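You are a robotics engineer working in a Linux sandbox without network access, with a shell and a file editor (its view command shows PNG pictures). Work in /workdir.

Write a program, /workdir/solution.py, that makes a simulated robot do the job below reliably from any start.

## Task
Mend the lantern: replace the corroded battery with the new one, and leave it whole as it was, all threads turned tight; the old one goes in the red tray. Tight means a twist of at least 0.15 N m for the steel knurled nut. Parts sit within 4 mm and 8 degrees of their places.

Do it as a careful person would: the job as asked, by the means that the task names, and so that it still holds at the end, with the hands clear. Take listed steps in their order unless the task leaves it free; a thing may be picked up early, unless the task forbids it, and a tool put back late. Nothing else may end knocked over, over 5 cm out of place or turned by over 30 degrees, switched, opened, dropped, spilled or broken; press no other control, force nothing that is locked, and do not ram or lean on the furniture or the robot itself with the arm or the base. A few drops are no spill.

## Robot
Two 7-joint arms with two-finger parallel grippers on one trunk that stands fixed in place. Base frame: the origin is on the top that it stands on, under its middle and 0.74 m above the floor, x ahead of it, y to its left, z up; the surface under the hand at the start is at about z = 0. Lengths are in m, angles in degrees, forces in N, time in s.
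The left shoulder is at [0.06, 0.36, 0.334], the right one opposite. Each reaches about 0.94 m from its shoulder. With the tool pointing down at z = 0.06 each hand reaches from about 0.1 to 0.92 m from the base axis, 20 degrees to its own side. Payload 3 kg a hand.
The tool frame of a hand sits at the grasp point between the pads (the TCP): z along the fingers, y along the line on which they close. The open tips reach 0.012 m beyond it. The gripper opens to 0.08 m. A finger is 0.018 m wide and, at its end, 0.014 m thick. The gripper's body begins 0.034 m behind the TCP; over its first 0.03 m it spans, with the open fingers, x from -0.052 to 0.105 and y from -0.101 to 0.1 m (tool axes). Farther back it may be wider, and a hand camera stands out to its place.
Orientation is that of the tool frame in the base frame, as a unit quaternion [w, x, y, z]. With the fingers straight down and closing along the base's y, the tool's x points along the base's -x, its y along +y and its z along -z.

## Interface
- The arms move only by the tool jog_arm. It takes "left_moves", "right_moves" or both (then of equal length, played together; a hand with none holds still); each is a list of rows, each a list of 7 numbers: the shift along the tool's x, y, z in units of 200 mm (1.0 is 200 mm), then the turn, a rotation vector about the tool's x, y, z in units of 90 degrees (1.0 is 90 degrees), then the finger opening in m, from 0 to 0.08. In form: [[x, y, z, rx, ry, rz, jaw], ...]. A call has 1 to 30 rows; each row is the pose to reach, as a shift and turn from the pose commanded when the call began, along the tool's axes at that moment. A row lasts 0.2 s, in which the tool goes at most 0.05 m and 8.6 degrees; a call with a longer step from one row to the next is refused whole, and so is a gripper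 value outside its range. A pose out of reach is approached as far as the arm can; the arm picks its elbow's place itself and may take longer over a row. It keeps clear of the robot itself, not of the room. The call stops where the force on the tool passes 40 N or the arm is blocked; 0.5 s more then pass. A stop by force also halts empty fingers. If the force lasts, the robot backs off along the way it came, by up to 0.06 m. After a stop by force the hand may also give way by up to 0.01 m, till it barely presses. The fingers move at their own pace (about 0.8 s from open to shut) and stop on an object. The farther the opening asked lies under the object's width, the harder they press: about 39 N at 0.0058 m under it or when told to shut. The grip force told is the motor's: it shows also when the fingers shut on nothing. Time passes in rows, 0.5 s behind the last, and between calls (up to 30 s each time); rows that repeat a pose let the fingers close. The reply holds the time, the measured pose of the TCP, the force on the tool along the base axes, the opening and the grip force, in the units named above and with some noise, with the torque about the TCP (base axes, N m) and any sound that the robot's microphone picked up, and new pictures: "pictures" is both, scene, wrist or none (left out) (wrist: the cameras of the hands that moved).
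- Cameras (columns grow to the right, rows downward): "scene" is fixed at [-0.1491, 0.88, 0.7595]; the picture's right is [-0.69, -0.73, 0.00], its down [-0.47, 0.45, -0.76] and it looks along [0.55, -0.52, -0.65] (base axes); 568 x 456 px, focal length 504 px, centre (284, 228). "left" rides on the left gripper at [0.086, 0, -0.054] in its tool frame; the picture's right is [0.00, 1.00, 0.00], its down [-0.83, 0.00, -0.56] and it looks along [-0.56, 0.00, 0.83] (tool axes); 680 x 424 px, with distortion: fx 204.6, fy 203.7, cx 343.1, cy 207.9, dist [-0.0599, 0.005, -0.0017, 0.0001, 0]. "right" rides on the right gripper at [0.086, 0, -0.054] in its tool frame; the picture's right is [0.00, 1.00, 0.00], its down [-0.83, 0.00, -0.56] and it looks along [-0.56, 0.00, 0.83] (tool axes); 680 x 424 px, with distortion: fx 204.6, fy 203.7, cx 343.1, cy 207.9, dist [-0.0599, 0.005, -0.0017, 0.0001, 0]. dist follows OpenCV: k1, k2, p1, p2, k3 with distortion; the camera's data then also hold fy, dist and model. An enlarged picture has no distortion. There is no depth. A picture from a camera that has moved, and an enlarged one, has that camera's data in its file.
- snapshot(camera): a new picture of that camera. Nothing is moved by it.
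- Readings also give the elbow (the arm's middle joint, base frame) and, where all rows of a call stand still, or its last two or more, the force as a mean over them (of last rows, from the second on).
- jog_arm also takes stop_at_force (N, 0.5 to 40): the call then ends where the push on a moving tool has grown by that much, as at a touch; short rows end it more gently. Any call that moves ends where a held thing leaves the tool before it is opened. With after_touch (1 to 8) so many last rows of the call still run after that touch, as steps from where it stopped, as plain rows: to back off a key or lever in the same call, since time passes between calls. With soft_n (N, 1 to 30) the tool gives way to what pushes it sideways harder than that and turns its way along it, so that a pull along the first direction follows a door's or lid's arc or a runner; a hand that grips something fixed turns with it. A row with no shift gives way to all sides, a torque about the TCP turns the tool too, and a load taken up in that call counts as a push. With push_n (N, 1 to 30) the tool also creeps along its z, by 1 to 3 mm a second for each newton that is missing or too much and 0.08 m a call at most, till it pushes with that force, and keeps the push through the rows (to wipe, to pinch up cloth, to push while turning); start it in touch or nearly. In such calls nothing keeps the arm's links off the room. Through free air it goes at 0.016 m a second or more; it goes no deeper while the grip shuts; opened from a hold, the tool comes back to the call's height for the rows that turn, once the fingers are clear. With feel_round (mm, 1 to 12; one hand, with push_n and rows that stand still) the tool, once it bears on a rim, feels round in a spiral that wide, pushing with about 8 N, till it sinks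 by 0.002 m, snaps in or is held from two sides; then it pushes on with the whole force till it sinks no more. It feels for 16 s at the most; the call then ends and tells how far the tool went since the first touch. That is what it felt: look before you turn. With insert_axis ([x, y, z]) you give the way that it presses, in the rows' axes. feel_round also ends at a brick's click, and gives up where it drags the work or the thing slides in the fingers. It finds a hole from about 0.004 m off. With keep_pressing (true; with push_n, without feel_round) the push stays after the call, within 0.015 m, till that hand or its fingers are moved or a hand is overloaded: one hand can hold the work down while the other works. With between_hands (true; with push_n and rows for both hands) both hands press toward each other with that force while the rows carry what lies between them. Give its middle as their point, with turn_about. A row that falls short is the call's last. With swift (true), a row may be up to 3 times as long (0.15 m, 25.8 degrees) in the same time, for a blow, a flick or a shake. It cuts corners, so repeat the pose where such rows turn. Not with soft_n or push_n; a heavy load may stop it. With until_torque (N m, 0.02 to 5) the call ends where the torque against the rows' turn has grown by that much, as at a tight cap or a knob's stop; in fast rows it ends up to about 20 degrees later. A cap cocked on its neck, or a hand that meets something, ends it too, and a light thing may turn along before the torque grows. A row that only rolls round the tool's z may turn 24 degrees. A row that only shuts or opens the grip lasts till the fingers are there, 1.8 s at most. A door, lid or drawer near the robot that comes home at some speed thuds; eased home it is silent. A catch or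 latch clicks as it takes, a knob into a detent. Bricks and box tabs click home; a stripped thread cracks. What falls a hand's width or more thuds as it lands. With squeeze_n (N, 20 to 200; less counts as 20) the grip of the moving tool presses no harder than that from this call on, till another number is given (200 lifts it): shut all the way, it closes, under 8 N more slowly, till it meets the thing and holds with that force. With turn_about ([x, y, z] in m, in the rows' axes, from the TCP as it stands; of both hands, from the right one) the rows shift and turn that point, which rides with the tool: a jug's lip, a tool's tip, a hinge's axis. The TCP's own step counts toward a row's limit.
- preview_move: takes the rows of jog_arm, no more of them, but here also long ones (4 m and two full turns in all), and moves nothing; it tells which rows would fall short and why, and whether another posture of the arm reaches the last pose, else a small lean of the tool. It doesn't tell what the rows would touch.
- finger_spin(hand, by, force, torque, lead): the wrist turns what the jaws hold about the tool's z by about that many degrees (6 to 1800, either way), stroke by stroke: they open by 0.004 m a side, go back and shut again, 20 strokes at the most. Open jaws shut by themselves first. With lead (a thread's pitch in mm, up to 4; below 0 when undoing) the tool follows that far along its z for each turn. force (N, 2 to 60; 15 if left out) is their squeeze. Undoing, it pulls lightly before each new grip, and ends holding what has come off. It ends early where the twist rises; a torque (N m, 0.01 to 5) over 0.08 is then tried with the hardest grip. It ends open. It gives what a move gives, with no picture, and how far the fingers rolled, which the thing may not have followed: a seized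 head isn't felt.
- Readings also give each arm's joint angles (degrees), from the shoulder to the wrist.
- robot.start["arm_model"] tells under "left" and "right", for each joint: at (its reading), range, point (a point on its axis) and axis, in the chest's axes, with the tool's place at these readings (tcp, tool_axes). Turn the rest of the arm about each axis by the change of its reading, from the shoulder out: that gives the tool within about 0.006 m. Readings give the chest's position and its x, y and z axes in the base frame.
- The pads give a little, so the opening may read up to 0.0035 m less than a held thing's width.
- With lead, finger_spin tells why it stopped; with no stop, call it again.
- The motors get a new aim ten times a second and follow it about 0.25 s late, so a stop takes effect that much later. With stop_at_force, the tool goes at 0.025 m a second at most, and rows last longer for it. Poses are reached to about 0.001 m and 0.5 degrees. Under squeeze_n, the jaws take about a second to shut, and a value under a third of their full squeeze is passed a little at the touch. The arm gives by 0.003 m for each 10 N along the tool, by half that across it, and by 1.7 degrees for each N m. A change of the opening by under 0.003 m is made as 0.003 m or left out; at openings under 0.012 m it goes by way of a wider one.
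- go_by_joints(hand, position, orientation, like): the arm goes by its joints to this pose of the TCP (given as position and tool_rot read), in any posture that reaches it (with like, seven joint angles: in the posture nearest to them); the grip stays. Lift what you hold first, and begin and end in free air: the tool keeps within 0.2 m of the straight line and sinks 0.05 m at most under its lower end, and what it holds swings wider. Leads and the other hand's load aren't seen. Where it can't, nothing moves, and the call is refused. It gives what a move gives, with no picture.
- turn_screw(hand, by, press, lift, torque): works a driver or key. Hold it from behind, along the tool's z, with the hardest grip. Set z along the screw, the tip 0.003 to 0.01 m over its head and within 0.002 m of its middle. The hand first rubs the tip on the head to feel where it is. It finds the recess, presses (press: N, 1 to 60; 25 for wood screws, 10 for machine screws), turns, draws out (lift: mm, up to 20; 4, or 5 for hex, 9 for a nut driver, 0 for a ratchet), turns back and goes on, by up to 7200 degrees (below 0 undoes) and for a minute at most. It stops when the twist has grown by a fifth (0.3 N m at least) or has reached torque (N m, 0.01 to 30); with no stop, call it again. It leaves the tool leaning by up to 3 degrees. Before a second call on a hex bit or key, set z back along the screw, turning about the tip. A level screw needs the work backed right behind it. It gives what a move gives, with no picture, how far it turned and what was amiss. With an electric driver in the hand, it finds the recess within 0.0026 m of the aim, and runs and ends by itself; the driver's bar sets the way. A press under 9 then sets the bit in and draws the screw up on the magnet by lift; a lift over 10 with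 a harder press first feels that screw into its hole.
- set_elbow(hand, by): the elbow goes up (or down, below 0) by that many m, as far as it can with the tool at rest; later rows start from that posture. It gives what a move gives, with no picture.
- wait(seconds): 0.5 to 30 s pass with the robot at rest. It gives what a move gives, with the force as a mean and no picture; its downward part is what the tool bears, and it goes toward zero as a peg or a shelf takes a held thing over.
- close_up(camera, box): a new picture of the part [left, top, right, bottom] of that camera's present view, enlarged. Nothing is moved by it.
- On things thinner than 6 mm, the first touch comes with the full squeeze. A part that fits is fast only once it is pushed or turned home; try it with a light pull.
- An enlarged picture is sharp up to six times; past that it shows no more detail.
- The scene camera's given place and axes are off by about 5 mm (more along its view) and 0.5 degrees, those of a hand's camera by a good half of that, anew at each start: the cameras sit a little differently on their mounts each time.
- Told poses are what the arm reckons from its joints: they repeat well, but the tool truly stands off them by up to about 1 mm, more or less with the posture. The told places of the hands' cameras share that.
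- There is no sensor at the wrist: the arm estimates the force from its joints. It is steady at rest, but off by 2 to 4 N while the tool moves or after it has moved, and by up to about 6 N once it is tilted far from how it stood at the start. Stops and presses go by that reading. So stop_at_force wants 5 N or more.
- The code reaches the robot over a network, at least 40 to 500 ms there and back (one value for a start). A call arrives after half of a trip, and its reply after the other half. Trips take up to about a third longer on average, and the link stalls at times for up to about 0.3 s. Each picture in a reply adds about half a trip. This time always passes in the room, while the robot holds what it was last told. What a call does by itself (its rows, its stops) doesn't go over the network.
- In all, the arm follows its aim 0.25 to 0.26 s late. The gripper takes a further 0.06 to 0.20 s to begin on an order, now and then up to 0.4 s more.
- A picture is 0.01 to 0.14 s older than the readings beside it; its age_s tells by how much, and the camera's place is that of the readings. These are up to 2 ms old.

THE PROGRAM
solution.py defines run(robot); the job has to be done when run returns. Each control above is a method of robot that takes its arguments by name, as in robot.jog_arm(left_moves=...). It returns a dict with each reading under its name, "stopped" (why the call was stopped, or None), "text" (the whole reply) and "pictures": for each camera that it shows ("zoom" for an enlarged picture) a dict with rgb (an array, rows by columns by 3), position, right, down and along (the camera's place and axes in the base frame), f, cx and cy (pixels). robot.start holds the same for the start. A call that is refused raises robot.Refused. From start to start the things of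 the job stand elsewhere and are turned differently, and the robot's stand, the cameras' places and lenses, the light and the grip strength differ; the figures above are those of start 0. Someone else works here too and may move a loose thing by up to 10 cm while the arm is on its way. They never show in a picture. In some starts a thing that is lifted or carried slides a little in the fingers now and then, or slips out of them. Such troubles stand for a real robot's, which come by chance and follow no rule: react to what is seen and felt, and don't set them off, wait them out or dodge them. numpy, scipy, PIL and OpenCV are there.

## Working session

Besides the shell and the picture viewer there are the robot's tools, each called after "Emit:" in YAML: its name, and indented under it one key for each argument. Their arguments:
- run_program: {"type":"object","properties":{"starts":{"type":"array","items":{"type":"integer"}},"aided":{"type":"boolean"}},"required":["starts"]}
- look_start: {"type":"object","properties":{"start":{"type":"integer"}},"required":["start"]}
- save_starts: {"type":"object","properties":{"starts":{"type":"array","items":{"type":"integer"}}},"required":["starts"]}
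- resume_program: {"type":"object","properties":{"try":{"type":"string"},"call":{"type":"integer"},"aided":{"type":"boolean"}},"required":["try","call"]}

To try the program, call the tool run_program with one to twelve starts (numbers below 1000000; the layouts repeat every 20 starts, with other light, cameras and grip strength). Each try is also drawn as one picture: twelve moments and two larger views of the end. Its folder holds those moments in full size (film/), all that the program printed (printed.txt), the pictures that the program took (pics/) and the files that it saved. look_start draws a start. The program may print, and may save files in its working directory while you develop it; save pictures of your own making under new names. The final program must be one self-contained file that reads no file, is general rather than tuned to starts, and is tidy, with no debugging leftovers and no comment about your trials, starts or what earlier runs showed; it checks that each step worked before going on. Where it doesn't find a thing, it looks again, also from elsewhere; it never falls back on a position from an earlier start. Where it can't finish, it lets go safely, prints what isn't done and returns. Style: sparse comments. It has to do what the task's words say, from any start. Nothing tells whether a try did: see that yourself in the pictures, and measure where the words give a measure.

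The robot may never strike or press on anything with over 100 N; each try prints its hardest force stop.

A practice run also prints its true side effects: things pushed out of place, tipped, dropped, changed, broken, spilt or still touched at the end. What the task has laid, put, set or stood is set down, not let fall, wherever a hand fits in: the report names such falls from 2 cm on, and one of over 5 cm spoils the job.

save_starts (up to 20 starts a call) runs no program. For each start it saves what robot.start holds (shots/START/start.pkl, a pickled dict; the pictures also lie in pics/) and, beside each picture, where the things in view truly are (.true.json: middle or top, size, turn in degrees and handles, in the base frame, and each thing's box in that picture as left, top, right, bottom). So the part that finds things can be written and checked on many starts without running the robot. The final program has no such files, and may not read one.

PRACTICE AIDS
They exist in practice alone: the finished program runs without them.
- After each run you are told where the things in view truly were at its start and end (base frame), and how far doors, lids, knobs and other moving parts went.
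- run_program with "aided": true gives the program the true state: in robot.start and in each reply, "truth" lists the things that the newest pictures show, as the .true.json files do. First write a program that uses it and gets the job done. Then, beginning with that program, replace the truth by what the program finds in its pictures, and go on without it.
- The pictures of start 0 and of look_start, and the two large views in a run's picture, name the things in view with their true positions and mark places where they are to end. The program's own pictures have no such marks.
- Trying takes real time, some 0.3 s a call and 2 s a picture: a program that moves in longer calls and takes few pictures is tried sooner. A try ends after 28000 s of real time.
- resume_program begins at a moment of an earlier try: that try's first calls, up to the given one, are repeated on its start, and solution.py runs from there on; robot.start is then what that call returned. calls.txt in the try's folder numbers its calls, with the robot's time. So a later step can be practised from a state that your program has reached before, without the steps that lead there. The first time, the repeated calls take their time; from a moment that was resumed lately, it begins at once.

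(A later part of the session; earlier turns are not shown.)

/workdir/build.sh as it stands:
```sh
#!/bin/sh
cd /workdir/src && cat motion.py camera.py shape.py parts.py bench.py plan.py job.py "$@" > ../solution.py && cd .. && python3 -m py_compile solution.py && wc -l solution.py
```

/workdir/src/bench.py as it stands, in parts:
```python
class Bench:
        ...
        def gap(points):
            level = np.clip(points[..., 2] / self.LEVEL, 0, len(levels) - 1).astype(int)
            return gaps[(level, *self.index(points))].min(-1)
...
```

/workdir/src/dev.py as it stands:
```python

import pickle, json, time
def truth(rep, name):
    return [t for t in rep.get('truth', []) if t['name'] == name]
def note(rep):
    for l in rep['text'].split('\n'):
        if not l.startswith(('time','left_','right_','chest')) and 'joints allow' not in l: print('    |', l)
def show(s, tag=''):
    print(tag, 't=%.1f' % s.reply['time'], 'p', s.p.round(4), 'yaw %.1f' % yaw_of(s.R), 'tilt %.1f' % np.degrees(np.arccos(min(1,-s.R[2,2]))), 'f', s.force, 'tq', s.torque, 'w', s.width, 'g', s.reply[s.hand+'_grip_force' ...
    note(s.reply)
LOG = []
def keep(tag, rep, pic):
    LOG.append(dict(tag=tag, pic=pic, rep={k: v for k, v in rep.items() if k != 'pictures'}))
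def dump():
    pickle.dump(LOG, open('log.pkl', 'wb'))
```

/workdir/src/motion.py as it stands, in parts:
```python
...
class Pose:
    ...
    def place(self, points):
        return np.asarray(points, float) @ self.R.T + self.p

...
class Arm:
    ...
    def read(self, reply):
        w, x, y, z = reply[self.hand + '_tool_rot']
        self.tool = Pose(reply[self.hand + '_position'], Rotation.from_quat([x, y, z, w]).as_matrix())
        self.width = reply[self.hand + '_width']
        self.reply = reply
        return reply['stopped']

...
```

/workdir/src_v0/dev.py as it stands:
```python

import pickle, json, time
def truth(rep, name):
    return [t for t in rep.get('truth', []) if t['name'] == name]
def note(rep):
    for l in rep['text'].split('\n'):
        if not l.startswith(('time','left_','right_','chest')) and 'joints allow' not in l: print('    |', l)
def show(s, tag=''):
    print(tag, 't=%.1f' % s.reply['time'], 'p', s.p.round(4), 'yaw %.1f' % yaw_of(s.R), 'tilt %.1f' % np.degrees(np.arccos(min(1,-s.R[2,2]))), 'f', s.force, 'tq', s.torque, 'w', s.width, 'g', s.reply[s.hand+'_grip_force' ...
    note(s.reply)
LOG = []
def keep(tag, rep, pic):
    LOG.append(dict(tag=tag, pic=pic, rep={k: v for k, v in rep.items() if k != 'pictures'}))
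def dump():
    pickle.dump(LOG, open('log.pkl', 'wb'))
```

```bash
cd /workdir && cat src/plan.py src/job.py src/trace.py tv.sh
```

```text
class Scene:
    """What is known of the things, and the choice of places and grips with room for the hand."""

    def __init__(self, arm):
        self.arm, self.bench = arm, None
        self.body = Part('lantern', BODY, 0.016, (0.162, 90))
        self.old = Part('corroded battery', BATTERY, 0.047, (0.0995, 0), (0, 0.005))
        self.new = Part('new battery', BATTERY, 0.047, (0.0995, 0), (0, 0.005))
        self.bridge = Part('contact bridge', BRIDGE, 0.0194, (0.0145, 0), (0, 0.105), 180)
        self.hood = Part('hood', HOOD, 0.058, (0.045, 0), (0, 0.078), 180)
        self.handle = Part('handle', HANDLE, 0.016, (0.038, 90), (0, 0.125), 180)
        self.nuts = [Part('nut', NUT, 0.022, (0.0155, 0), (x * STUD / 1000, 0.131), 12) for x in (-1, 1)]
        self.tray = Part('red tray', TRAY, period=90)
        self.mounted = [self.old, self.bridge, self.hood, self.handle, *self.nuts]
        self.parts = [self.body, *self.mounted, self.new, self.tray]
        self.whole = joined(self.body, self.hood, self.handle, *self.nuts)

    def things(self, *without):
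        return [(part.shape, part.pose) for part in self.parts if part.pose and part not in without]

    def put_lantern(self, pose):
        for part in self.mounted:
            part.pose = pose @ (self.body.pose.inverse() @ part.pose if part.pose else part.seat)
        self.body.pose = pose

    def room(self, *without):
        return self.bench.room(self.things(*without))

    def spots(self, shape, grips, gap, places, yaws):
        """Poses of the shape at which all its grips are in reach, with the room that shape and hand have there."""
        cloud = np.vstack([shape.cloud, *[grip.place(hand_points(opening)) for grip, opening in grips]])
        found = []
        for yaw in yaws:
            R = turn('z', yaw)
            free = places[gap(places[:, None]) > 0.01]
            free = free[np.all([self.arm.reaches(free + R @ grip.p, R @ grip.R) for grip, _ in grips], 0)]
            found += [(Pose(p, R), room) for p, room in zip(free, gap(free[:, None] + cloud @ R.T)) if room > 0.004]
        return found

    def parking(self, part, grips):
        """A free place on the bench, near the lantern."""
        gap = self.bench.room([*self.things(part), (FILLING, self.tray.pose)])
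        places = self.bench.cells[::2, ::2].reshape(-1, 3)
        found = self.spots(part.shape, [(grip, part.opening) for grip in grips], gap, places, range(0, 360, 20))
        if not found:
            raise Trouble(f'no free place for the {part.name}')
        return min(found, key=lambda f: cramp(f[1]) + np.linalg.norm(f[0].p - self.body.pose.p)
                   + 0.0003 * abs(wrap(f[0].yaw - part.pose.yaw)))[0]

    def best_grip(self, part, grips, gap):
        """Of the grips, the earliest with room for the hand, and its cost."""
        costs = []
        for k, grip in enumerate(grips):
            tool = part.pose @ grip
            room = min(gap(tool.backed(back).place(hand_points(part.opening))) for back in (0, HOVER))
            reach = all(self.arm.reaches(tool.backed(back).p, tool.R) for back in (0, HOVER))
            costs.append(cramp(room) + 0.002 * k if reach and room > 0.003 else np.inf)
        return grips[np.argmin(costs)], min(costs)

    def work_place(self, hold):
        """Where the upright hand reaches the whole lantern, with a free way there."""
        gap, start = self.room(self.body, *self.mounted), self.body.pose
        grips = [(hold, self.body.opening)] + [(part.seat @ part.grip, part.opening) for part in (self.old, self.handle)]
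        grips += [(nut.seat @ nut.grip.turned(side * STROKE), NUT_OPENING) for nut in self.nuts for side in (-1, 1)]
        places = grid(start.p + [0.08, 0, 0], (0.14, 0.2), 0.01, 0.0).reshape(-1, 3)
        found = self.spots(self.whole, grips, gap, places, start.yaw + np.arange(-60, 61, 10))

        def own_cost(pose, room):
            return cramp(room) + np.linalg.norm(pose.p - start.p) + 0.0005 * abs(wrap(pose.yaw - start.yaw))

        best = (np.inf, None)
        for pose, room in sorted(found, key=lambda f: own_cost(*f))[:400]:
            if own_cost(pose, room) > best[0]:
                break
            way = [gap((tool @ hold.inverse()).place(self.whole.cloud)) for tool in map(
                self.arm.line(start @ hold, pose @ hold), np.linspace(0.1, 1, 10))]
            around = self.bench.room([(BODY, pose)])
            fetch = self.best_grip(self.new, self.new.grips, around)[1]
            best = min(best, (own_cost(pose, room) + np.mean(cramp(np.array(way))) + cramp(2 * min(way)) + fetch, pose),
                       key=lambda b: b[0])
        if best[1] is None:
            raise Trouble('no free place to work on the lantern')
        return best[1]

    def in_tray(self, hold):
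        """The tool's pose that stands the old battery in the tray, leaning no more than reach demands."""
        gap, best = self.room(self.old), (np.inf, None)
        places = self.tray.pose.place(grid((0, 0), (0.02, 0.02), 0.01, 0.004).reshape(-1, 3))
        outward = turn('z', heading(self.tray.pose.p - self.arm.shoulder))[:, 1]
        for lean in range(0, 17, 2):
            for yaw in range(0, 360, 15):
                R = spin(outward * np.radians(lean)) @ turn('z', yaw)
                lowest = (BATTERY.corners @ R.T)[:, 2].min()
                tools = places + R @ hold.p - UP * lowest
                costs = (cramp(gap(tools[:, None] + hand_points(self.old.opening) @ (R @ hold.R).T)) + 0.01 * lean
                         + np.linalg.norm(places - self.tray.pose.p, axis=1) + 0.0001 * abs(wrap(yaw - self.old.pose.yaw)))
                costs[~self.arm.reaches(tools, R @ hold.R)] = np.inf
                best = min(best, (costs.min(), Pose(tools[costs.argmin()], R @ hold.R)), key=lambda b: b[0])
        if best[1] is None:
            raise Trouble('the tray is out of reach')
        return best[1]


def cramp(room):
    return 1000 * np.maximum(0.03 - room, 0) ** 2


class Job(Scene):
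    def __init__(self, robot):
        super().__init__(Arm(robot, 'left'))
        self.robot, self.lens = robot, Lens()
        self.wide = View(robot.start['pictures']['left'], self.lens)
        self.eye = self.arm.tool.inverse() @ self.wide.told
        self.held = self.hold = self.sighted = None

    def picture(self, *things):
        """The hand camera's view, enlarged on the things if any are given."""
        hand = [(hand_shape(self.arm.width), self.arm.tool)]
        if not things:
            return View(self.robot.snapshot(camera='left')['pictures']['left'], self.lens, hand)
        self.wide.told, size = self.arm.tool @ self.eye, self.wide.size
        uv = np.clip(self.wide.project(np.vstack([pose.place(shape.corners) for shape, pose in things])), 0, size)
        half = size * np.clip(np.max((np.ptp(uv, axis=0) + 40) / size), 0.2, 0.95) / 2
        middle = np.clip((uv.min(0) + uv.max(0)) / 2, half, size - half)
        box = np.concatenate([middle - half, middle + half]).round().astype(int).tolist()
        return View(self.robot.close_up(camera='left', box=box)['pictures']['zoom'], self.lens, hand)

    def survey(self):
        views = []
        for x, y, z, yaw, pitch in ((0.28, 0.22, 0.33, 30, 25), (0.3, -0.06, 0.33, -15, 25), (0.41, 0.04, 0.36, -175, 0)):
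            self.arm.go(Pose(self.arm.shoulder * [1, 1, 0] + [x, y, z], down(yaw, pitch)), arc=True)
            views.append(self.picture())
        area = (self.arm.shoulder + [0.2, 0.05, 0], (0.2, 0.33))
        ground = grid(area[0] + [0.04, 0, 0], (0.15, 0.3), 0.005, 0.0)
        self.lens.cast = np.nanmedian([lookup(chroma(v.smooth), v.project(ground), np.nan) for v in views], (0, 1, 2)) - BENCH
        pose, share = search(self.whole, views[:2], *area)
        self.put_lantern(fit(self.whole, pose, views, reach=0.006, calibrate=True)[0])
        for part in (self.new, self.tray):
            part.pose, share = search(part.shape, views[:2], *area, period=part.period)
        self.bench = Bench(views, self.arm.shoulder, self.things())

    def calibrate(self):
        views = []
        for yaw, z in ((-90, 0.25), (0, 0.21), (90, 0.25), (180, 0.22)):
            self.travel(self.body.pose @ Pose([0, 0, z], down(yaw)))
            views.append(self.picture((self.whole, self.body.pose)))
        self.put_lantern(fit(self.whole, self.body.pose, views, calibrate=True)[0])

    def travel(self, goal):
        """Up, across and down to the goal, just high enough."""
        start, cloud = self.arm.aim, hand_points(self.arm.jaw)
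        if self.held:
            cloud = np.vstack([cloud, self.hold.place(self.held.shape.cloud)])
        gap = self.room(self.held)
        wanted = min(0.025, gap(start.place(cloud)), gap(goal.place(cloud)))
        for z in np.arange(min(start.p[2], goal.p[2]), 0.45, 0.01):
            way = [start.raised(max(z - start.p[2], 0)), goal.raised(max(z - goal.p[2], 0))]
            if min(gap(pose.place(cloud) - 0.008 * UP * (z > min(start.p[2], goal.p[2])))
                   for pose in self.arm.steps(way, 0.015, arc=True)) >= wanted:
                break
        if self.arm.go(*way, goal, arc=True):
            raise Trouble('the way is blocked')

    def fit_lantern(self, view, guesses):
        shell = [part for part in (self.hood, self.handle) if part in self.mounted]
        shape = joined(self.body, *shell) if shell else BODY
        others = [thing for part in self.parts if part not in (self.body, *shell) for thing in [(part.shape, part.pose)]]
        pose, share = max((fit(shape, guess, [view], others=others) for guess in guesses), key=lambda f: f[1])
        if share < 0.4:
            raise Trouble('the lantern is not where it was')
        self.put_lantern(pose)

    def see(self, part):
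        on_lantern = part is self.body or part in self.mounted
        view = self.picture((part.shape, part.pose), *[(BODY, self.body.pose)] * on_lantern)
        if on_lantern:
            self.fit_lantern(view, [self.body.pose])
        if part is not self.body:
            pose, share = fit(part.shape, part.pose, [view], others=self.things(part))
            if share < 0.4:
                raise Trouble(f'the {part.name} is not where it was')
            part.pose = Pose(pose.p, part.pose.R) if part in self.nuts else pose

    def approach(self, part, grip, opening):
        self.arm.jaw = opening
        self.travel((part.pose @ grip).backed(HOVER))
        self.see(part)
        tool = part.pose @ grip
        self.arm.go(tool.backed(HOVER - 0.015))
        if self.arm.go(tool, step=0.004, stop_at_force=7):
            raise Trouble(f'the hand met something at the {part.name}')

    def close_on(self, part):
        self.arm.grip(0.0)
        if not -0.005 < self.arm.width - part.width < 0.003:
            raise Trouble(f'no grip on the {part.name}')

    def sight(self, view, guess):
        """The held part's pose in the hand, as the picture has it."""
        tool = self.arm.tool
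        doubt = np.kron(np.eye(2), tool.R) @ np.diag([0.003, 0.001, 0.003, 0.01, 0.05, 0.01])
        pose, share = fit(self.held.shape, tool @ guess, [view], doubt, self.things(self.held))
        if share < 0.3:
            raise Trouble(f'the {self.held.name} is not in the hand')
        return tool.inverse() @ pose

    def take(self, part, grip):
        """Shut the fingers, and note how the part looks in them, to tell later whether it slid."""
        self.close_on(part)
        off = (part.pose @ grip).local(self.arm.tool.p)
        self.held, self.hold = part, Pose(-off * [1, 0, 1]) @ grip.inverse()
        self.sighted = self.sight(self.picture((part.shape, part.pose)), self.hold)

    def see_hold(self, *things):
        view = self.picture((self.held.shape, self.arm.tool @ self.hold), *things)
        sighted = self.sight(view, self.sighted)
        slide = sighted @ self.sighted.inverse()
        self.note_slide(slide)
        if np.linalg.norm(slide.p) > 0.0012 or slide.tilt > 1.5:
            self.hold, self.sighted = slide @ self.hold, sighted
        self.held.pose = self.arm.tool @ self.hold
        return view

    def note_slide(self, slide):
        pass

    def lower(self, goal):
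        """Down to the goal till it bears; returns the height by which it stays above."""
        self.arm.go(goal.raised(-0.004), step=0.0025, stop_at_force=6)
        return self.arm.tool.p[2] - goal.p[2]

    def let_go(self, part):
        self.held = None
        self.arm.grip(NUT_OPENING if part in self.nuts and part in self.mounted else part.opening)
        self.arm.go(self.arm.aim.backed(HOVER), step=0.02)
        self.see(part)

    def carry_lantern(self, goal=None):
        grip = self.best_grip(self.body, self.body.grips, self.room(self.body, *self.mounted))[0]
        home = self.body.pose
        if goal is None:
            goal = self.work_place(grip)
        else:
            grip = self.first_grip
        self.first_grip = grip
        self.approach(self.body, grip, self.body.opening)
        self.close_on(self.body)
        self.arm.go(self.arm.aim.raised(0.011), step=0.004)
        self.arm.go((goal @ grip).raised(0.011), step=0.012)
        self.lower(goal @ grip)
        self.put_lantern(goal)
        self.let_go(self.body)
        return home

    def at_nut(self, nut, angle=0.0):
        return (Pose(nut.pose.p, self.body.pose.R) @ nut.grip).turned(angle)

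    def wind(self, nut, degrees):
        """Note a turn of the nut on its thread; above 0 undoes."""
        height = np.clip(nut.pose.p[2] + LEAD * degrees / 360, nut.seat.p[2], nut.seat.p[2] + THREAD)
        nut.pose = Pose([*nut.pose.p[:2], height], self.body.pose.R)

    def spin_nut(self, nut, sign):
        """Three quick strokes on a nut that runs free."""
        self.arm.go(self.at_nut(nut, -sign * STROKE), jaw=NUT_OPENING)
        rows, swing = [], sign * np.linspace(-STROKE, STROKE, 5)
        for _ in range(3):
            for angle in swing:
                rows.append((self.at_nut(nut, angle), 0.0))
                self.wind(nut, sign * 2 * STROKE / len(swing))
            rows += [(self.at_nut(nut, angle), NUT_OPENING) for angle in swing[::-1]]
        if self.arm.jog(rows):
            raise Trouble('a nut is stuck')

    def wrench(self, nut, sign, push=0.008):
        """One slow stroke that presses the lantern to the bench; returns whether the nut took the lantern along."""
        self.arm.go(self.at_nut(nut, -sign * STROKE), jaw=NUT_OPENING)
        self.close_on(nut)
        start, turned = self.arm.aim.raised(-push), 0.0
        self.arm.go(start, step=0.004, pressing=True)
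        yaw = self.body.pose.yaw
        for angle in sign * np.linspace(0, 2 * STROKE, 6)[1:]:
            self.arm.go(start.turned(angle), pressing=True)
            pivot = Pose(nut.pose.p)
            guesses = [pivot.turned(sign * k) @ pivot.inverse() @ self.body.pose for k in (0, 8, 16)]
            self.fit_lantern(self.picture((BODY, self.body.pose), (HANDLE, self.handle.pose)), guesses)
            turned = sign * wrap(self.body.pose.yaw - yaw)
            if turned > 5:
                break
        self.arm.go(self.arm.aim.raised(push), step=0.004, pressing=True)
        self.arm.grip(NUT_OPENING)
        self.wind(nut, angle - sign * turned)
        return turned > 5

    def unscrew(self, nut):
        nut.pose = Pose(nut.pose.p, self.body.pose.R)
        self.approach(nut, nut.grip, NUT_OPENING)
        if self.wrench(nut, 1) and self.wrench(nut, 1, 0.011):
            raise Trouble('a nut is seized')
        for k in range(14):
            self.spin_nut(nut, 1)
            if k >= 8:
                self.arm.go(self.at_nut(nut))
                self.take(nut, nut.grip)
                if not self.arm.go(self.arm.aim.raised(0.006), step=0.001, stop_at_force=6):
                    return
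                self.arm.grip(NUT_OPENING)
                self.held = None
        raise Trouble('a nut does not come off')

    def screw_on(self, nut):
        self.arm.go(self.arm.aim.turned(-STROKE), step=0.02)
        self.arm.grip(NUT_OPENING)
        self.held = None
        for k in range(8):
            self.spin_nut(nut, -1)
        if not any(self.wrench(nut, -1) for _ in range(14)):
            raise Trouble('a nut does not turn tight')
        self.arm.go(self.at_nut(nut))

    def take_off(self, part):
        if part in self.nuts:
            self.unscrew(part)
        else:
            self.approach(part, part.grip, part.opening)
            self.take(part, part.grip)
        self.mounted.remove(part)
        self.arm.go(self.arm.aim.raised(STUD_TOP + 0.015 - (self.arm.aim @ self.hold).p[2]), step=0.006)
        self.see_hold()

    def set_down(self, tool):
        part, pose = self.held, tool @ self.hold
        self.travel(tool.raised(0.035))
        self.see_hold()
        tool = pose @ self.hold.inverse()
        self.arm.go(tool.raised(0.012))
        if abs(self.lower(tool)) > 0.006:
            raise Trouble(f'the {part.name} met something')
        part.pose = standing(*pose.p[:2], 0.004 * (part is self.old), pose.yaw)
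        self.let_go(part)

    def park(self, part):
        self.set_down(self.parking(part, [self.hold.inverse(), part.grip]) @ self.hold.inverse())

    def pick_up(self, part):
        if part in self.nuts:
            grips = [part.grip.turned(k) for k in (0, 20, -20, 40, -40, 60, -60, 90, -90, 120, -120, 150, -150, 180)]
            part.pose = part.pose @ self.best_grip(part, grips, self.room(part))[0] @ part.grip.inverse()
        for _ in range(3):
            grip = self.best_grip(part, part.grips, self.room(part))[0]
            self.approach(part, grip, part.opening)
            self.take(part, grip)
            self.arm.go(self.arm.aim.raised(0.02), step=0.006)
            if grip is part.grip:
                return
            self.park(part)
        raise Trouble(f'no upright grip on the {part.name}')

    def put_on(self, part):
        def over(height):
            return (self.body.pose @ part.seat).raised(height) @ self.hold.inverse()

        clear, proud = STUD_TOP + 0.015 - part.seat.p[2], THREAD * (part in self.nuts)
        self.travel(over(clear) @ Pose([-0.045, 0, 0]))
        self.fit_lantern(self.see_hold((BODY, self.body.pose)), [self.body.pose])
        self.arm.go(over(clear))
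        self.arm.go(over(clear - 0.01))
        left = self.lower(over(proud))
        part.pose = (self.body.pose @ part.seat).raised(proud)
        if abs(left) > 0.004:
            raise Trouble(f'the {part.name} does not go home')
        self.mounted.append(part)
        if part in self.nuts:
            self.screw_on(part)
        self.let_go(part)

    def work(self):
        Arm(self.robot, 'right').go(Pose([0.45, -0.12, 0.40], down(30)), arc=True)
        self.survey()
        home = self.carry_lantern()
        self.calibrate()
        for part in (*self.nuts, self.handle, self.hood, self.bridge):
            self.take_off(part)
            self.park(part)
        self.take_off(self.old)
        self.set_down(self.in_tray(self.hold.inverse()))
        for part in (self.new, self.bridge, self.hood, self.handle, *self.nuts[::-1]):
            self.pick_up(part)
            self.put_on(part)
        self.carry_lantern(home)


def run(robot):
    job = Job(robot)
    try:
        job.work()
    except (Trouble, robot.Refused) as trouble:
        print('Not done:', trouble)


import pickle, json, time, traceback, sys
TR = open('trace.txt', 'w', buffering=1)
def tr(*a): print(*a, file=TR)
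np.set_printoptions(precision=4, suppress=True, linewidth=200)
STATE = dict(n=0, t=0, truth={}, job=None, pic=0, fits=[])
WATCH = ('orange lantern', 'new battery', 'lantern hood', 'lantern handle', 'steel knurled nut', 'red tray', 'corroded', 'contact', 'leaflet', 'red bolt', 'long valve', 'blue gauge')
class Proxy:
    def __init__(s, robot): s._r = robot; s.start = robot.start; s.Refused = robot.Refused
    def __getattr__(s, name):
        f = getattr(s._r, name)
        def call(**kw):
            rep = f(**kw); STATE['n'] += 1; STATE['t'] = rep.get('time', STATE['t'])
            extra = [l for l in rep['text'].split('\n') if not l.startswith(('time', 'left_', 'right_', 'chest')) and 'joints allow' not in l and l.strip()]
            opts = {k: v for k, v in kw.items() if not k.endswith('moves')}
            if name in ('snapshot', 'close_up'):
                STATE['pic'] = STATE['n']; STATE['last'] = list(rep['pictures'].values())[0]
                tr('  #%d %s' % (STATE['n'], name), opts.get('box', ''))
            elif 'left_position' in rep:
                w, x, y, z = rep['left_tool_rot']; R = Rotation.from_quat([x, y, z, w]).as_matrix()
                tr('  #%d t%.0f %s%d' % (STATE['n'], STATE['t'], name[:3], len(kw.get('left_moves', []))), opts or '', rep['left_position'], 'yaw %.1f tilt %.1f' % (wrap(yaw_of(R)), 180 - Pose([0, 0, 0], R).tilt), 'f', rep['left_ft_force'], 'tz', rep['left_ft_torque'][2], 'w', rep['left_width'], ('STOP ' + str(rep['stopped'])[:60]) if rep['stopped'] else '', ' | '.join(l for l in extra if not l.startswith('stopped')))
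            else: tr('  #%d %s' % (STATE['n'], name), ' | '.join(extra))
            if name in ('snapshot', 'close_up'):
                now = {}
                for t in rep.get('truth', []):
                    if any(k in t['name'] for k in WATCH) and 'centre' in t: now.setdefault(t['name'], []).append((*t['centre'], t['yaw'], t['tilt']))
                    new = [e for e in v if e not in STATE['truth'].get(k, [])[-3:]]
                    if new: tr('      T', k, *new); STATE['truth'][k] = STATE['truth'].get(k, [])[-2:] + new if k in ('leaflet', 'steel knurled nut') else new
            return rep
        return call
def shape_name(shape):
    return next((k for k, v in globals().items() if v is shape), {6: 'HOODED', 11: 'LIDDED', 13: 'WHOLE'}.get(len(shape.pieces)))
_fit = fit
def fit(shape, pose, views, *a, **kw):
    out, share = _fit(shape, pose, views, *a, **kw)
    if sys._getframe(1).f_code.co_name != 'search':
        tr('    fit', shape_name(shape), out.p, 'yaw %.1f tilt %.1f' % (out.yaw, out.tilt), 'moved', (1000 * (out.p - pose.p)).round(1), '%.1f' % wrap(out.yaw - pose.yaw), 'share %.2f' % share, ('mount %s' % (views[0].lens.mount * 1000).round(1)) if kw.get('calibrate') else '')
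        others = kw.get('others', a[1] if len(a) > 1 else ())
        STATE['fits'].append(dict(call=STATE['n'], by=sys._getframe(1).f_code.co_name, shape=shape_name(shape), start=(pose.p, pose.R), out=(out.p, out.R), share=share, mount=views[0].lens.mount.copy(), cast=views[0].lens.cast.copy(),
                                  others=[(shape_name(s), p.p, p.R) for s, p in others], views=[getattr(v, 'call', None) for v in views], hands=[getattr(v, 'hand', None) for v in views]))
    return out, share
_search = search
def search(shape, *a, **kw):
    out, share = _search(shape, *a, **kw)
    tr('    search', shape_name(shape), out and (out.p, round(out.yaw, 1)), 'share %.2f' % share)
    return out, share
def traced(name):
    f = getattr(Job, name)
    def g(self, *a, **kw):
        if name != 'picture': tr(name.upper(), *[x.name for x in a if isinstance(x, Part)], 't%.0f' % STATE['t'])
        out = f(self, *a, **kw)
        if name == 'picture': out.call = STATE['n']; out.hand = (self.arm.width, self.arm.tool.p, self.arm.tool.R)
        return out
    setattr(Job, name, g)
for _n in 'wrench picture survey calibrate carry_lantern take_off park pick_up put_on screw_on set_down find recover tighten'.split():
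    if hasattr(Job, _n): traced(_n)
Job.note_slide = lambda self, s: tr('    slide', (s.p * 1000).round(1), np.degrees(rotvec(s.R)).round(1))
_init = Job.__init__
def _i(self, robot): _init(self, robot); STATE['job'] = self
Job.__init__ = _i
_tinit = Exception.__init__
def _t(self, *a): _tinit(self, *a); tr('!!', type(self).__name__, *a)
Trouble.__init__ = _t
_run = run
def run(robot):
    try: _run(Proxy(robot))
    except Exception: tr(traceback.format_exc()); print(traceback.format_exc()[-600:])
    finally:
        pickle.dump(STATE['fits'], open('fits.pkl', 'wb')); print('t=%.0f calls=%d' % (STATE['t'], STATE['n']))
#!/bin/sh
# tv.sh run_start from-pattern nlines
grep -v "T \(leaflet\|red bolt\|long\|blue\)" /workdir/runs/$1/trace.txt | awk -v p="$2" '$0 ~ p {f=1} f' | head -${3:-60} | cut -c1-${4:-190}
```

View /workdir/start0/pics/000_scene.png

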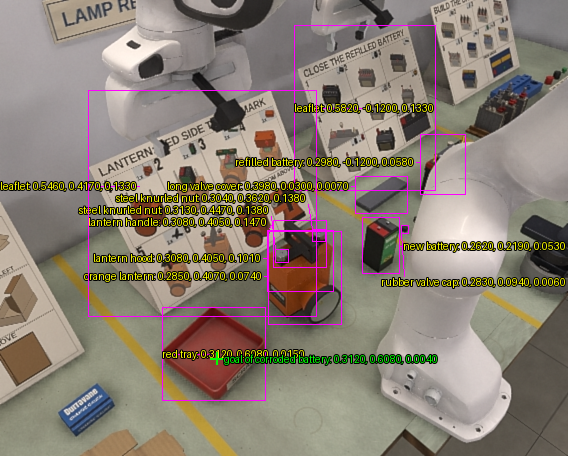

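```bash
cd /workdir && python3 - <<'E'
import re
s=open('src/job.py').read()
s=s.replace("wanted = min(0.025, gap(start.place(cloud)), gap(goal.place(cloud)))","wanted = np.clip(min(gap(start.place(cloud)), gap(goal.place(cloud))), 0.012, 0.025)")
open('src/job.py','w').write(s)
E
./build.sh trace.py; tail -25 runs/014_start1/trace.txt | cut -c1-200; cat runs/014_start1/calls.txt | tail -8; cat dev.py
```

```text
1036 solution.py
  #168 t416 jog7 {'stop_at_force': 6} [0.1513, 0.0593, 0.0141] yaw -120.1 tilt 0.0 f [-0.1, -0.1, 2.9] tz 0.17 w 0.0196 STOP stopped in row 7 (left hand): the force on the tool changed  
  #169 t417 jog2  [0.1513, 0.0593, 0.0141] yaw -120.1 tilt 0.0 f [-0.3, -0.4, 2.1] tz 0.16 w 0.0416  
  #170 t419 jog4  [0.1513, 0.0594, 0.0742] yaw -120.2 tilt 0.1 f [1.1, 0.8, 1.8] tz 0.05 w 0.0416  
  #171 close_up [214, 128, 462, 283]
      T contact bridge (0.152, 0.059, 0.006, -120.0, 0)
    fit BRIDGE [0.1511 0.059  0.    ] yaw -120.1 tilt 0.0 moved [ 1.2 -1.   0. ] -0.1 share 0.65 
TAKE_OFF corroded battery t419
  #172 t424 jog17  [0.3428, 0.5024, 0.1648] yaw -67.8 tilt 0.1 f [0.8, -0.1, 1.9] tz 0.03 w 0.0696  
  #173 close_up [131, 98, 503, 330]
    fit BODY [0.3443 0.5022 0.    ] yaw -68.0 tilt 0.0 moved [-0.1 -0.2  0. ] -0.0 share 0.83 
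    fit BATTERY [0.3448 0.5021 0.005 ] yaw -66.8 tilt 0.0 moved [ 0.5 -0.1  0. ] 1.1 share 0.80 
  #174 t425 jog1  [0.3443, 0.5027, 0.1495] yaw -66.6 tilt 0.2 f [1.5, -0.6, 0.9] tz 0.14 w 0.0696  
  #175 t428 jog12 {'stop_at_force': 7} [0.3441, 0.5026, 0.105] yaw -66.6 tilt 0.1 f [0.4, 1.1, 1.4] tz 0.0 w 0.0696  
  #176 t430 jog2  [0.3443, 0.5027, 0.1051] yaw -66.6 tilt 0.1 f [0.9, 1.0, 1.5] tz 0.03 w 0.0468  
  #177 close_up [187, 150, 496, 342]
      T corroded battery (0.344, 0.503, 0.058, -67.0, 0)
    fit BATTERY [0.3437 0.5037 0.0065] yaw -66.9 tilt 0.6 moved [-0.7  1.5  1.5] -0.3 share 0.83 
  #178 t437 jog27  [0.344, 0.5027, 0.2619] yaw -66.6 tilt 0.2 f [1.2, -0.2, -2.3] tz -0.02 w 0.0468  
  #179 close_up [186, 150, 495, 342]
      T corroded battery (0.344, 0.502, 0.215, -67.0, 0)
    fit BATTERY [0.3437 0.5029 0.163 ] yaw -67.1 tilt 0.4 moved [ 0.1 -0.9 -0.4] -0.2 share 0.77 
    slide [-0.4 -0.   0.4] [ 0.1 -0.3  0.2]
SET_DOWN t437
  #180 t439 jog8  [0.3346, 0.5233, 0.247] yaw -63.9 tilt 0.3 f [-0.3, 0.0, -3.2] tz 0.09 w 0.0468 STOP stopped in row 4 (left hand): the force on the tool passed i stops so far: 1, the hardest at 50 N
!! Trouble the way is blocked
173 423.7 s close_up
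174 425.0 s jog_arm
175 428.1 s jog_arm
176 430.2 s jog_arm
177 430.4 s close_up
178 436.8 s jog_arm
179 437.1 s close_up
180 438.7 s jog_arm
import json, pickle, glob, sys, time
for f in ('motion','camera','shape','parts','bench','plan'): exec(open(f'/workdir/src/{f}.py').read())
from PIL import Image
np.set_printoptions(precision=4,suppress=True,linewidth=200)
def loadpic(path):
    d=json.load(open(path.replace('.png','.json'))); d['rgb']=np.array(Image.open(path).convert('RGB')); return d
def draw(view, items, others=(), scale=1, crop=None, spacing=3):
    im=cv2.resize(view.rgb.astype(np.uint8),None,fx=scale,fy=scale,interpolation=cv2.INTER_CUBIC)
    allp=[]
    for shape,pose in items:
        P,_,_=shape.outline(pose,view,spacing,[*others,*[i for i in items if i[0] is not shape or i[1] is not pose]])
        uv=(view.project(P)+0.5)*scale-0.5; allp.append(uv)
        for u,v in uv: cv2.circle(im,(int(round(u*8)),int(round(v*8))),4,(0,255,255),-1,cv2.LINE_AA,3)
    if crop:
        a=np.vstack(allp)
        if len(a):
            lo=np.maximum(a.min(0)-crop,0).astype(int); hi=(a.max(0)+crop).astype(int); im=im[lo[1]:hi[1],lo[0]:hi[0]]
    return im
def sheet(ims,out,cols=3,w=600,h=420,labels=None):
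    M=np.zeros((h*((len(ims)+cols-1)//cols),w*cols,3),np.uint8)
    for k,im in enumerate(ims):
        s=min(w/im.shape[1],h/im.shape[0]); im=cv2.resize(im,(int(im.shape[1]*s),int(im.shape[0]*s)),interpolation=cv2.INTER_AREA if s<1 else cv2.INTER_CUBIC).copy()
        if labels: cv2.putText(im,str(labels[k]),(3,14),0,0.45,(255,255,0),1,cv2.LINE_AA)
        M[k//cols*h:k//cols*h+im.shape[0],k%cols*w:k%cols*w+im.shape[1]]=im
    Image.fromarray(M).save(out)
def onto(shape,P):
    d=shape.b-shape.a; t=np.clip(np.einsum('pek,ek->pe',P[:,None]-shape.a,d)/np.sum(d*d,1),0,1)
    Q=shape.a+t[...,None]*d; k=np.argmin(np.sum((Q-P[:,None])**2,2),1); return Q[np.arange(len(P)),k]
def dimfit(make,dims,free,groups,calibrate=True,stages=(0.002,0.002,0.001,0.001,0.0005,0.0005,0,0),sig=3.0):
    """groups: [pose,views,doubt,others]"""
    dims=dict(dims); nd=len(free); mounts=[]
    for g in groups:
        if not any(g[1][0].lens.mount is m for m in mounts): mounts.append(g[1][0].lens.mount)
    for reach in stages:
        S=make(**dims); Sd=[make(**{**dims,k:dims[k]+0.05}) for k in free]
        prior=np.concatenate([np.full(nd,sig)]+[MOUNT if calibrate else np.full(6,1e-9)]*len(mounts)+[g[2] for g in groups]); n=len(prior)
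        H=np.eye(n); gr=np.zeros(n); st=[]
        for gi,(pose,views,doubt,others) in enumerate(groups):
            mi=[i for i,m in enumerate(mounts) if m is views[0].lens.mount][0]
            for v in views:
                scale=v.focal[0]/np.linalg.norm(pose.place(S.corners.mean(0))-v.camera().p); span=int(np.clip(reach*scale,2,30))
                P,ac,ti=S.outline(pose,v,3,others(pose) if callable(others) else others)
                if len(P)<5: continue
                uv=v.project(P); off,w=nearest_edges(v,uv,ac,ti,span); Pl=pose.local(P)
                J=np.zeros((len(P),n))
                for k in range(nd): J[:,k]=np.sum((v.project(pose.place(onto(Sd[k],Pl)))-uv)*ac,1)/0.05
                for k,d in enumerate(np.eye(6)*1e-5):
                    J[:,nd+6*mi+k]=np.sum((v.project(P,d)-uv)*ac,1)*1e5
                    J[:,nd+6*len(mounts)+6*gi+k]=np.sum((v.project(pose.nudged(d).place(Pl))-uv)*ac,1)*1e5
                J*=prior; W=w/(1+(off/(0.35*span))**2)/span
                H+=J.T@(J*W[:,None]); gr+=J.T@(off*W); st.append((round(float(np.mean((w>0)&(abs(off)<1))),2),round(float(np.median(abs(off[w>0]))),2)))
        step=np.linalg.solve(H,gr)*prior
        for k,name in enumerate(free): dims[name]+=step[k]
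        for mi,m in enumerate(mounts): m+=step[nd+6*mi:nd+6*mi+6]
        for gi,g in enumerate(groups): o=nd+6*len(mounts)+6*gi; g[0]=g[0].nudged(step[o:o+6])
    sd=np.sqrt(np.diag(np.linalg.inv(H)))*prior
    print({k:(round(float(dims[k]),2),round(float(sd[i]),2)) for i,k in enumerate(free)}); print(st)
    for m in mounts: print('mount',m)
    for g in groups: print('  pose',g[0].p,round(g[0].yaw,2),round(g[0].tilt,2))
    return dims
def shape_by(name):
    sc=Scene(None)
    if name in ('WHOLE','LIDDED','HOODED'): return joined(*[sc.body,sc.hood,sc.handle,*sc.nuts][:{'WHOLE':5,'LIDDED':3,'HOODED':2}[name]])
    return globals()[name]
def load_fit(run,f):
    lens=Lens(); lens.mount=f['mount'].copy(); lens.cast=f['cast']
    V=[]
    for c,h in zip(f['views'],f['hands']):
        path=pic_path(run,c)
        V.append(View(loadpic(path),lens,[(hand_shape(h[0]),Pose(h[1],h[2]))]))
    return shape_by(f['shape']),Pose(*f['out']),V,[(shape_by(n),Pose(p,R)) for n,p,R in f['others']]
def show_fits(items,cols=3,hand=False,w=680,h=424):
    ims=[];labels=[]
    for run,call,*k in items:
        run='runs/'+run; F=[f for f in pickle.load(open(run+'/fits.pkl','rb')) if f['call']==call]
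        f=F[k[0] if k else -1]; S,P,V,O=load_fit(run,f); v=V[-1]
        im=draw(v,[(S,P)],O,spacing=7)
        if hand:
            hs,hp=v.hidden_by[0]; v.hidden_by=[]
            for u,w_ in v.project(hs.outline(hp,v,7)[0]): cv2.circle(im,(int(u),int(w_)),1,(255,255,0),-1)
        ims.append(im); labels.append(f"{run[5:]} {call} {f['shape']} {f['share']:.2f}")
    sheet(ims,'v/m.png',cols,w,h,labels)
def pic_path(run,c):
    calls=[int(l.split()[0]) for l in open(run+'/calls.txt') if l.split()[-1] in ('snapshot','close_up')]
    files=sorted((p for p in glob.glob(run+'/pics/*.png') if '/000_' not in p),key=lambda p:int(p.split('/')[-1].split('_')[0]))
    return files[calls.index(c)]
```

Emit:
run_program:
  starts: [0,1,8]
  aided: true

```text
start 0: the program ran to its end; ended at 544 s after 220 calls; force stops 0; side effects: ln cell is still touched; picture: runs/015_start0/film.png
truly, at the start (base frame, m): orange lantern middle [0.285, 0.407, 0.074], turned -96.0 degrees; new battery middle [0.262, 0.219, 0.053], turned -92.0 degrees; lantern hood middle [0.308, 0.405, 0.101], turned -96.0 degrees; lantern handle middle [0.308, 0.405, 0.147], turned -96.0 degrees; steel knurled nut middle [0.313, 0.447, 0.138], turned -96.0 degrees; steel knurled nut middle [0.304, 0.362, 0.138], turned -96.0 degrees; scrap tray top [0.312, 0.608, 0.004], turned -81.0 degrees; leaflet middle [0.582, -0.12, 0.133], turned -90.0 degrees; long valve cover middle [0.398, 0.03, 0.007], turned -90.0 degrees; leaflet middle [0.546, 0.417, 0.133], turned -90.0 degrees; red tray middle [0.312, 0.608, 0.015], turned -81.0 degrees; refilled battery middle [0.298, -0.12, 0.058], turned -90.0 degrees; rubber valve cap middle [0.283, 0.002, 0.006], turned -90.0 degrees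; rubber valve cap middle [0.283, 0.048, 0.006], turned -90.0 degrees; rubber valve cap middle [0.283, 0.094, 0.006], turned -90.0 degrees
truly, at the end (base frame, m): orange lantern middle [0.34, 0.446, 0.074], turned -71.0 degrees; new battery middle [0.36, 0.455, 0.131], turned -71.0 degrees; contact bridge middle [0.154, -0.108, 0.006], turned -20.0 degrees; lantern hood middle [0.14, 0.05, 0.024], turned -140.0 degrees; lantern handle middle [0.4, 0.19, 0.022], turned -40.0 degrees; steel knurled nut middle [0.42, 0.71, 0.007], turned -64.0 degrees; steel knurled nut middle [0.13, 0.669, 0.007], turned -55.0 degrees; corroded battery middle [0.313, 0.606, 0.057], turned -74.0 degrees; scrap tray top [0.312, 0.608, 0.004], turned -81.0 degrees; leaflet middle [0.546, 0.417, 0.133], turned -90.0 degrees; red tray middle [0.312, 0.608, 0.015], turned -81.0 degrees; red bolt carton middle [0.408, 0.284, 0.01], turned -98.0 degrees; leaflet middle [0.582, -0.12, 0.133], turned -90.0 degrees; refilled battery middle [0.298, -0.12, 0.058], turned -90.0 degrees; blue gauge carton middle [0.368, 0.82, 0.01], turned -86.0 degrees; flat brown box inner wall middle [0.183, 0.77, 0.002], turned to 0.0 degrees (shut 90.0, open 0.0)
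truly, parts that move: flat brown box inner wall turns from 90 (shut) to 0 (open) degrees: 0 at the start, 0 to 0 on the way, 0 at the end; flat brown box right front ear turns from 90 (shut) to 0 (open) degrees: -0 at the start, -0 to -0 on the way, -0 at the end; flat brown box wall top turns from 90 (shut) to 0 (open) degrees: -0 at the start, -0 to -0 on the way, -0 at the end; flat brown box right side turns from 90 (shut) to 0 (open) degrees: -0 at the start, -0 to -0 on the way, -0 at the end; flat brown box front wall turns from 90 (shut) to 0 (open) degrees: -0 at the start, -0 to -0 on the way, -0 at the end; flat brown box left front ear turns from 90 (shut) to 0 (open) degrees: -0 at the start, -0 to -0 on the way, -0 at the end; flat brown box left side turns from 90 (shut) to 0 (open) degrees: -0 at the start, -0 to -0 on the way, -0 at the end
Not done: the new battery does not go home
t=544 calls=220

start 1: the program ran to its end; ended at 503 s after 228 calls; force stops 0; side effects: none; picture: runs/015_start1/film.png
truly, at the start (base frame, m): orange lantern middle [0.231, 0.401, 0.074], turned -83.0 degrees; new battery middle [0.337, 0.326, 0.053], turned -90.0 degrees; lantern hood middle [0.254, 0.403, 0.101], turned -83.0 degrees; lantern handle middle [0.254, 0.403, 0.147], turned -83.0 degrees; steel knurled nut middle [0.248, 0.446, 0.138], turned -83.0 degrees; steel knurled nut middle [0.259, 0.361, 0.138], turned -83.0 degrees; scrap tray top [0.235, 0.641, 0.004], turned -67.0 degrees; leaflet middle [0.607, 0.409, 0.133], turned -94.0 degrees; leaflet middle [0.582, -0.12, 0.133], turned -90.0 degrees; long valve cover middle [0.398, 0.03, 0.007], turned -90.0 degrees; red bolt carton middle [0.408, 0.284, 0.01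], turned -98.0 degrees; rubber valve cap middle [0.283, 0.094, 0.006], turned -90.0 degrees; rubber valve cap middle [0.283, 0.048, 0.006], turned -90.0 degrees; rubber valve cap middle [0.283, 0.002, 0.006], turned -90.0 degrees; refilled battery middle [0.298, -0.12, 0.058], turned -90.0 degrees; red tray middle [0.235, 0.641, 0.015], turned -67.0 degrees
truly, at the end (base frame, m): orange lantern middle [0.322, 0.494, 0.074], turned -68.0 degrees; new battery middle [0.38, 0.38, 0.053], turned -120.0 degrees; contact bridge middle [0.15, 0.06, 0.006], turned -120.0 degrees; lantern hood middle [0.48, 0.68, 0.024], turned -60.0 degrees; lantern handle middle [0.34, 0.2, 0.022], turned -20.0 degrees; steel knurled nut middle [0.441, 0.61, 0.007], turned 12.0 degrees; steel knurled nut middle [0.42, 0.653, 0.007], turned -53.0 degrees; corroded battery middle [0.236, 0.64, 0.057], turned -45.0 degrees; scrap tray top [0.235, 0.641, 0.004], turned -67.0 degrees; red bolt carton middle [0.408, 0.284, 0.01], turned -98.0 degrees; leaflet middle [0.607, 0.409, 0.133], turned -94.0 degrees; rubber valve cap middle [0.283, 0.094, 0.006], turned -90.0 degrees; red tray middle [0.235, 0.641, 0.015], turned -67.0 degrees; leaflet middle [0.582, -0.12, 0.133], turned -90.0 degrees; rubber valve cap middle [0.233, 0.094, 0.006], turned -90.0 degrees; long valve cover middle [0.398, 0.03, 0.007], turned -90.0 degrees
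truly, parts that move: flat brown box inner wall turns from 90 (shut) to 0 (open) degrees: 0 at the start, 0 to 0 on the way, 0 at the end; flat brown box right front ear turns from 90 (shut) to 0 (open) degrees: -0 at the start, -0 to -0 on the way, -0 at the end; flat brown box wall top turns from 90 (shut) to 0 (open) degrees: -0 at the start, -0 to -0 on the way, -0 at the end; flat brown box front wall turns from 90 (shut) to 0 (open) degrees: -0 at the start, -0 to -0 on the way, -0 at the end; flat brown box right side turns from 90 (shut) to 0 (open) degrees: -0 at the start, -0 to -0 on the way, -0 at the end; flat brown box left front ear turns from 90 (shut) to 0 (open) degrees: -0 at the start, -0 to -0 on the way, -0 at the end
Not done: no upright grip on the new battery
t=502 calls=228

start 8: the program ran to its end; ended at 645 s after 301 calls; force stops 0; side effects: ln nut1 is still touched; picture: runs/015_start8/film.png
truly, at the start (base frame, m): orange lantern middle [0.296, 0.421, 0.074], turned -79.0 degrees; new battery middle [0.202, 0.277, 0.053], turned -124.0 degrees; lantern hood middle [0.319, 0.426, 0.101], turned -79.0 degrees; lantern handle middle [0.319, 0.426, 0.147], turned -79.0 degrees; steel knurled nut middle [0.311, 0.468, 0.138], turned -79.0 degrees; steel knurled nut middle [0.327, 0.383, 0.138], turned -79.0 degrees; scrap tray top [0.207, 0.607, 0.004], turned -90.0 degrees; leaflet middle [0.582, -0.12, 0.133], turned -90.0 degrees; long valve cover middle [0.398, 0.03, 0.007], turned -90.0 degrees; leaflet middle [0.608, 0.339, 0.133], turned -84.0 degrees; red bolt carton middle [0.408, 0.284, 0.01], turned -98.0 degrees; rubber valve cap middle [0.283, 0.048, 0.006], turned -90.0 degrees; red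 tray middle [0.207, 0.607, 0.015], turned -90.0 degrees; rubber valve cap middle [0.283, 0.094, 0.006], turned -90.0 degrees; refilled battery middle [0.298, -0.12, 0.058], turned -90.0 degrees; rubber valve cap middle [0.283, 0.002, 0.006], turned -90.0 degrees
truly, at the end (base frame, m): orange lantern middle [0.349, 0.433, 0.074], turned -76.0 degrees; new battery middle [0.372, 0.438, 0.058], turned -77.0 degrees; contact bridge middle [0.371, 0.439, 0.111], turned -76.0 degrees; lantern hood middle [0.371, 0.438, 0.102], turned -76.0 degrees; lantern handle middle [0.371, 0.438, 0.147], turned -76.0 degrees; steel knurled nut middle [0.4, 0.581, 0.007], turned -63.0 degrees; steel knurled nut middle [0.382, 0.397, 0.138], turned 140.0 degrees; corroded battery middle [0.227, 0.626, 0.057], turned -45.0 degrees; scrap tray top [0.207, 0.607, 0.004], turned -90.0 degrees; red bolt carton middle [0.408, 0.284, 0.01], turned -98.0 degrees; leaflet middle [0.611, 0.341, 0.133], turned -85.0 degrees; red tray middle [0.207, 0.607, 0.015], turned -90.0 degrees; leaflet middle [0.582, -0.12, 0.133], turned -90.0 degrees; rubber valve cap middle [0.283, 0.094, 0.006], turned -90.0 degrees; rubber valve cap middle [0.233, 0.094, 0.006], turned -90.0 degrees; refilled battery middle [0.298, -0.12, 0.058], turned -90.0 degrees
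truly, parts that move: flat brown box inner wall turns from 90 (shut) to 0 (open) degrees: 0 at the start, 0 to 0 on the way, 0 at the end; flat brown box right front ear turns from 90 (shut) to 0 (open) degrees: -0 at the start, -0 to -0 on the way, -0 at the end; flat brown box wall top turns from 90 (shut) to 0 (open) degrees: -0 at the start, -0 to -0 on the way, -0 at the end; flat brown box front wall turns from 90 (shut) to 0 (open) degrees: -0 at the start, -0 to -0 on the way, -0 at the end; flat brown box right side turns from 90 (shut) to 0 (open) degrees: -0 at the start, -0 to -0 on the way, -0 at the end; flat brown box left front ear turns from 90 (shut) to 0 (open) degrees: -0 at the start, -0 to -0 on the way, -0 at the end
Not done: the lantern is not where it was
t=645 calls=301
```

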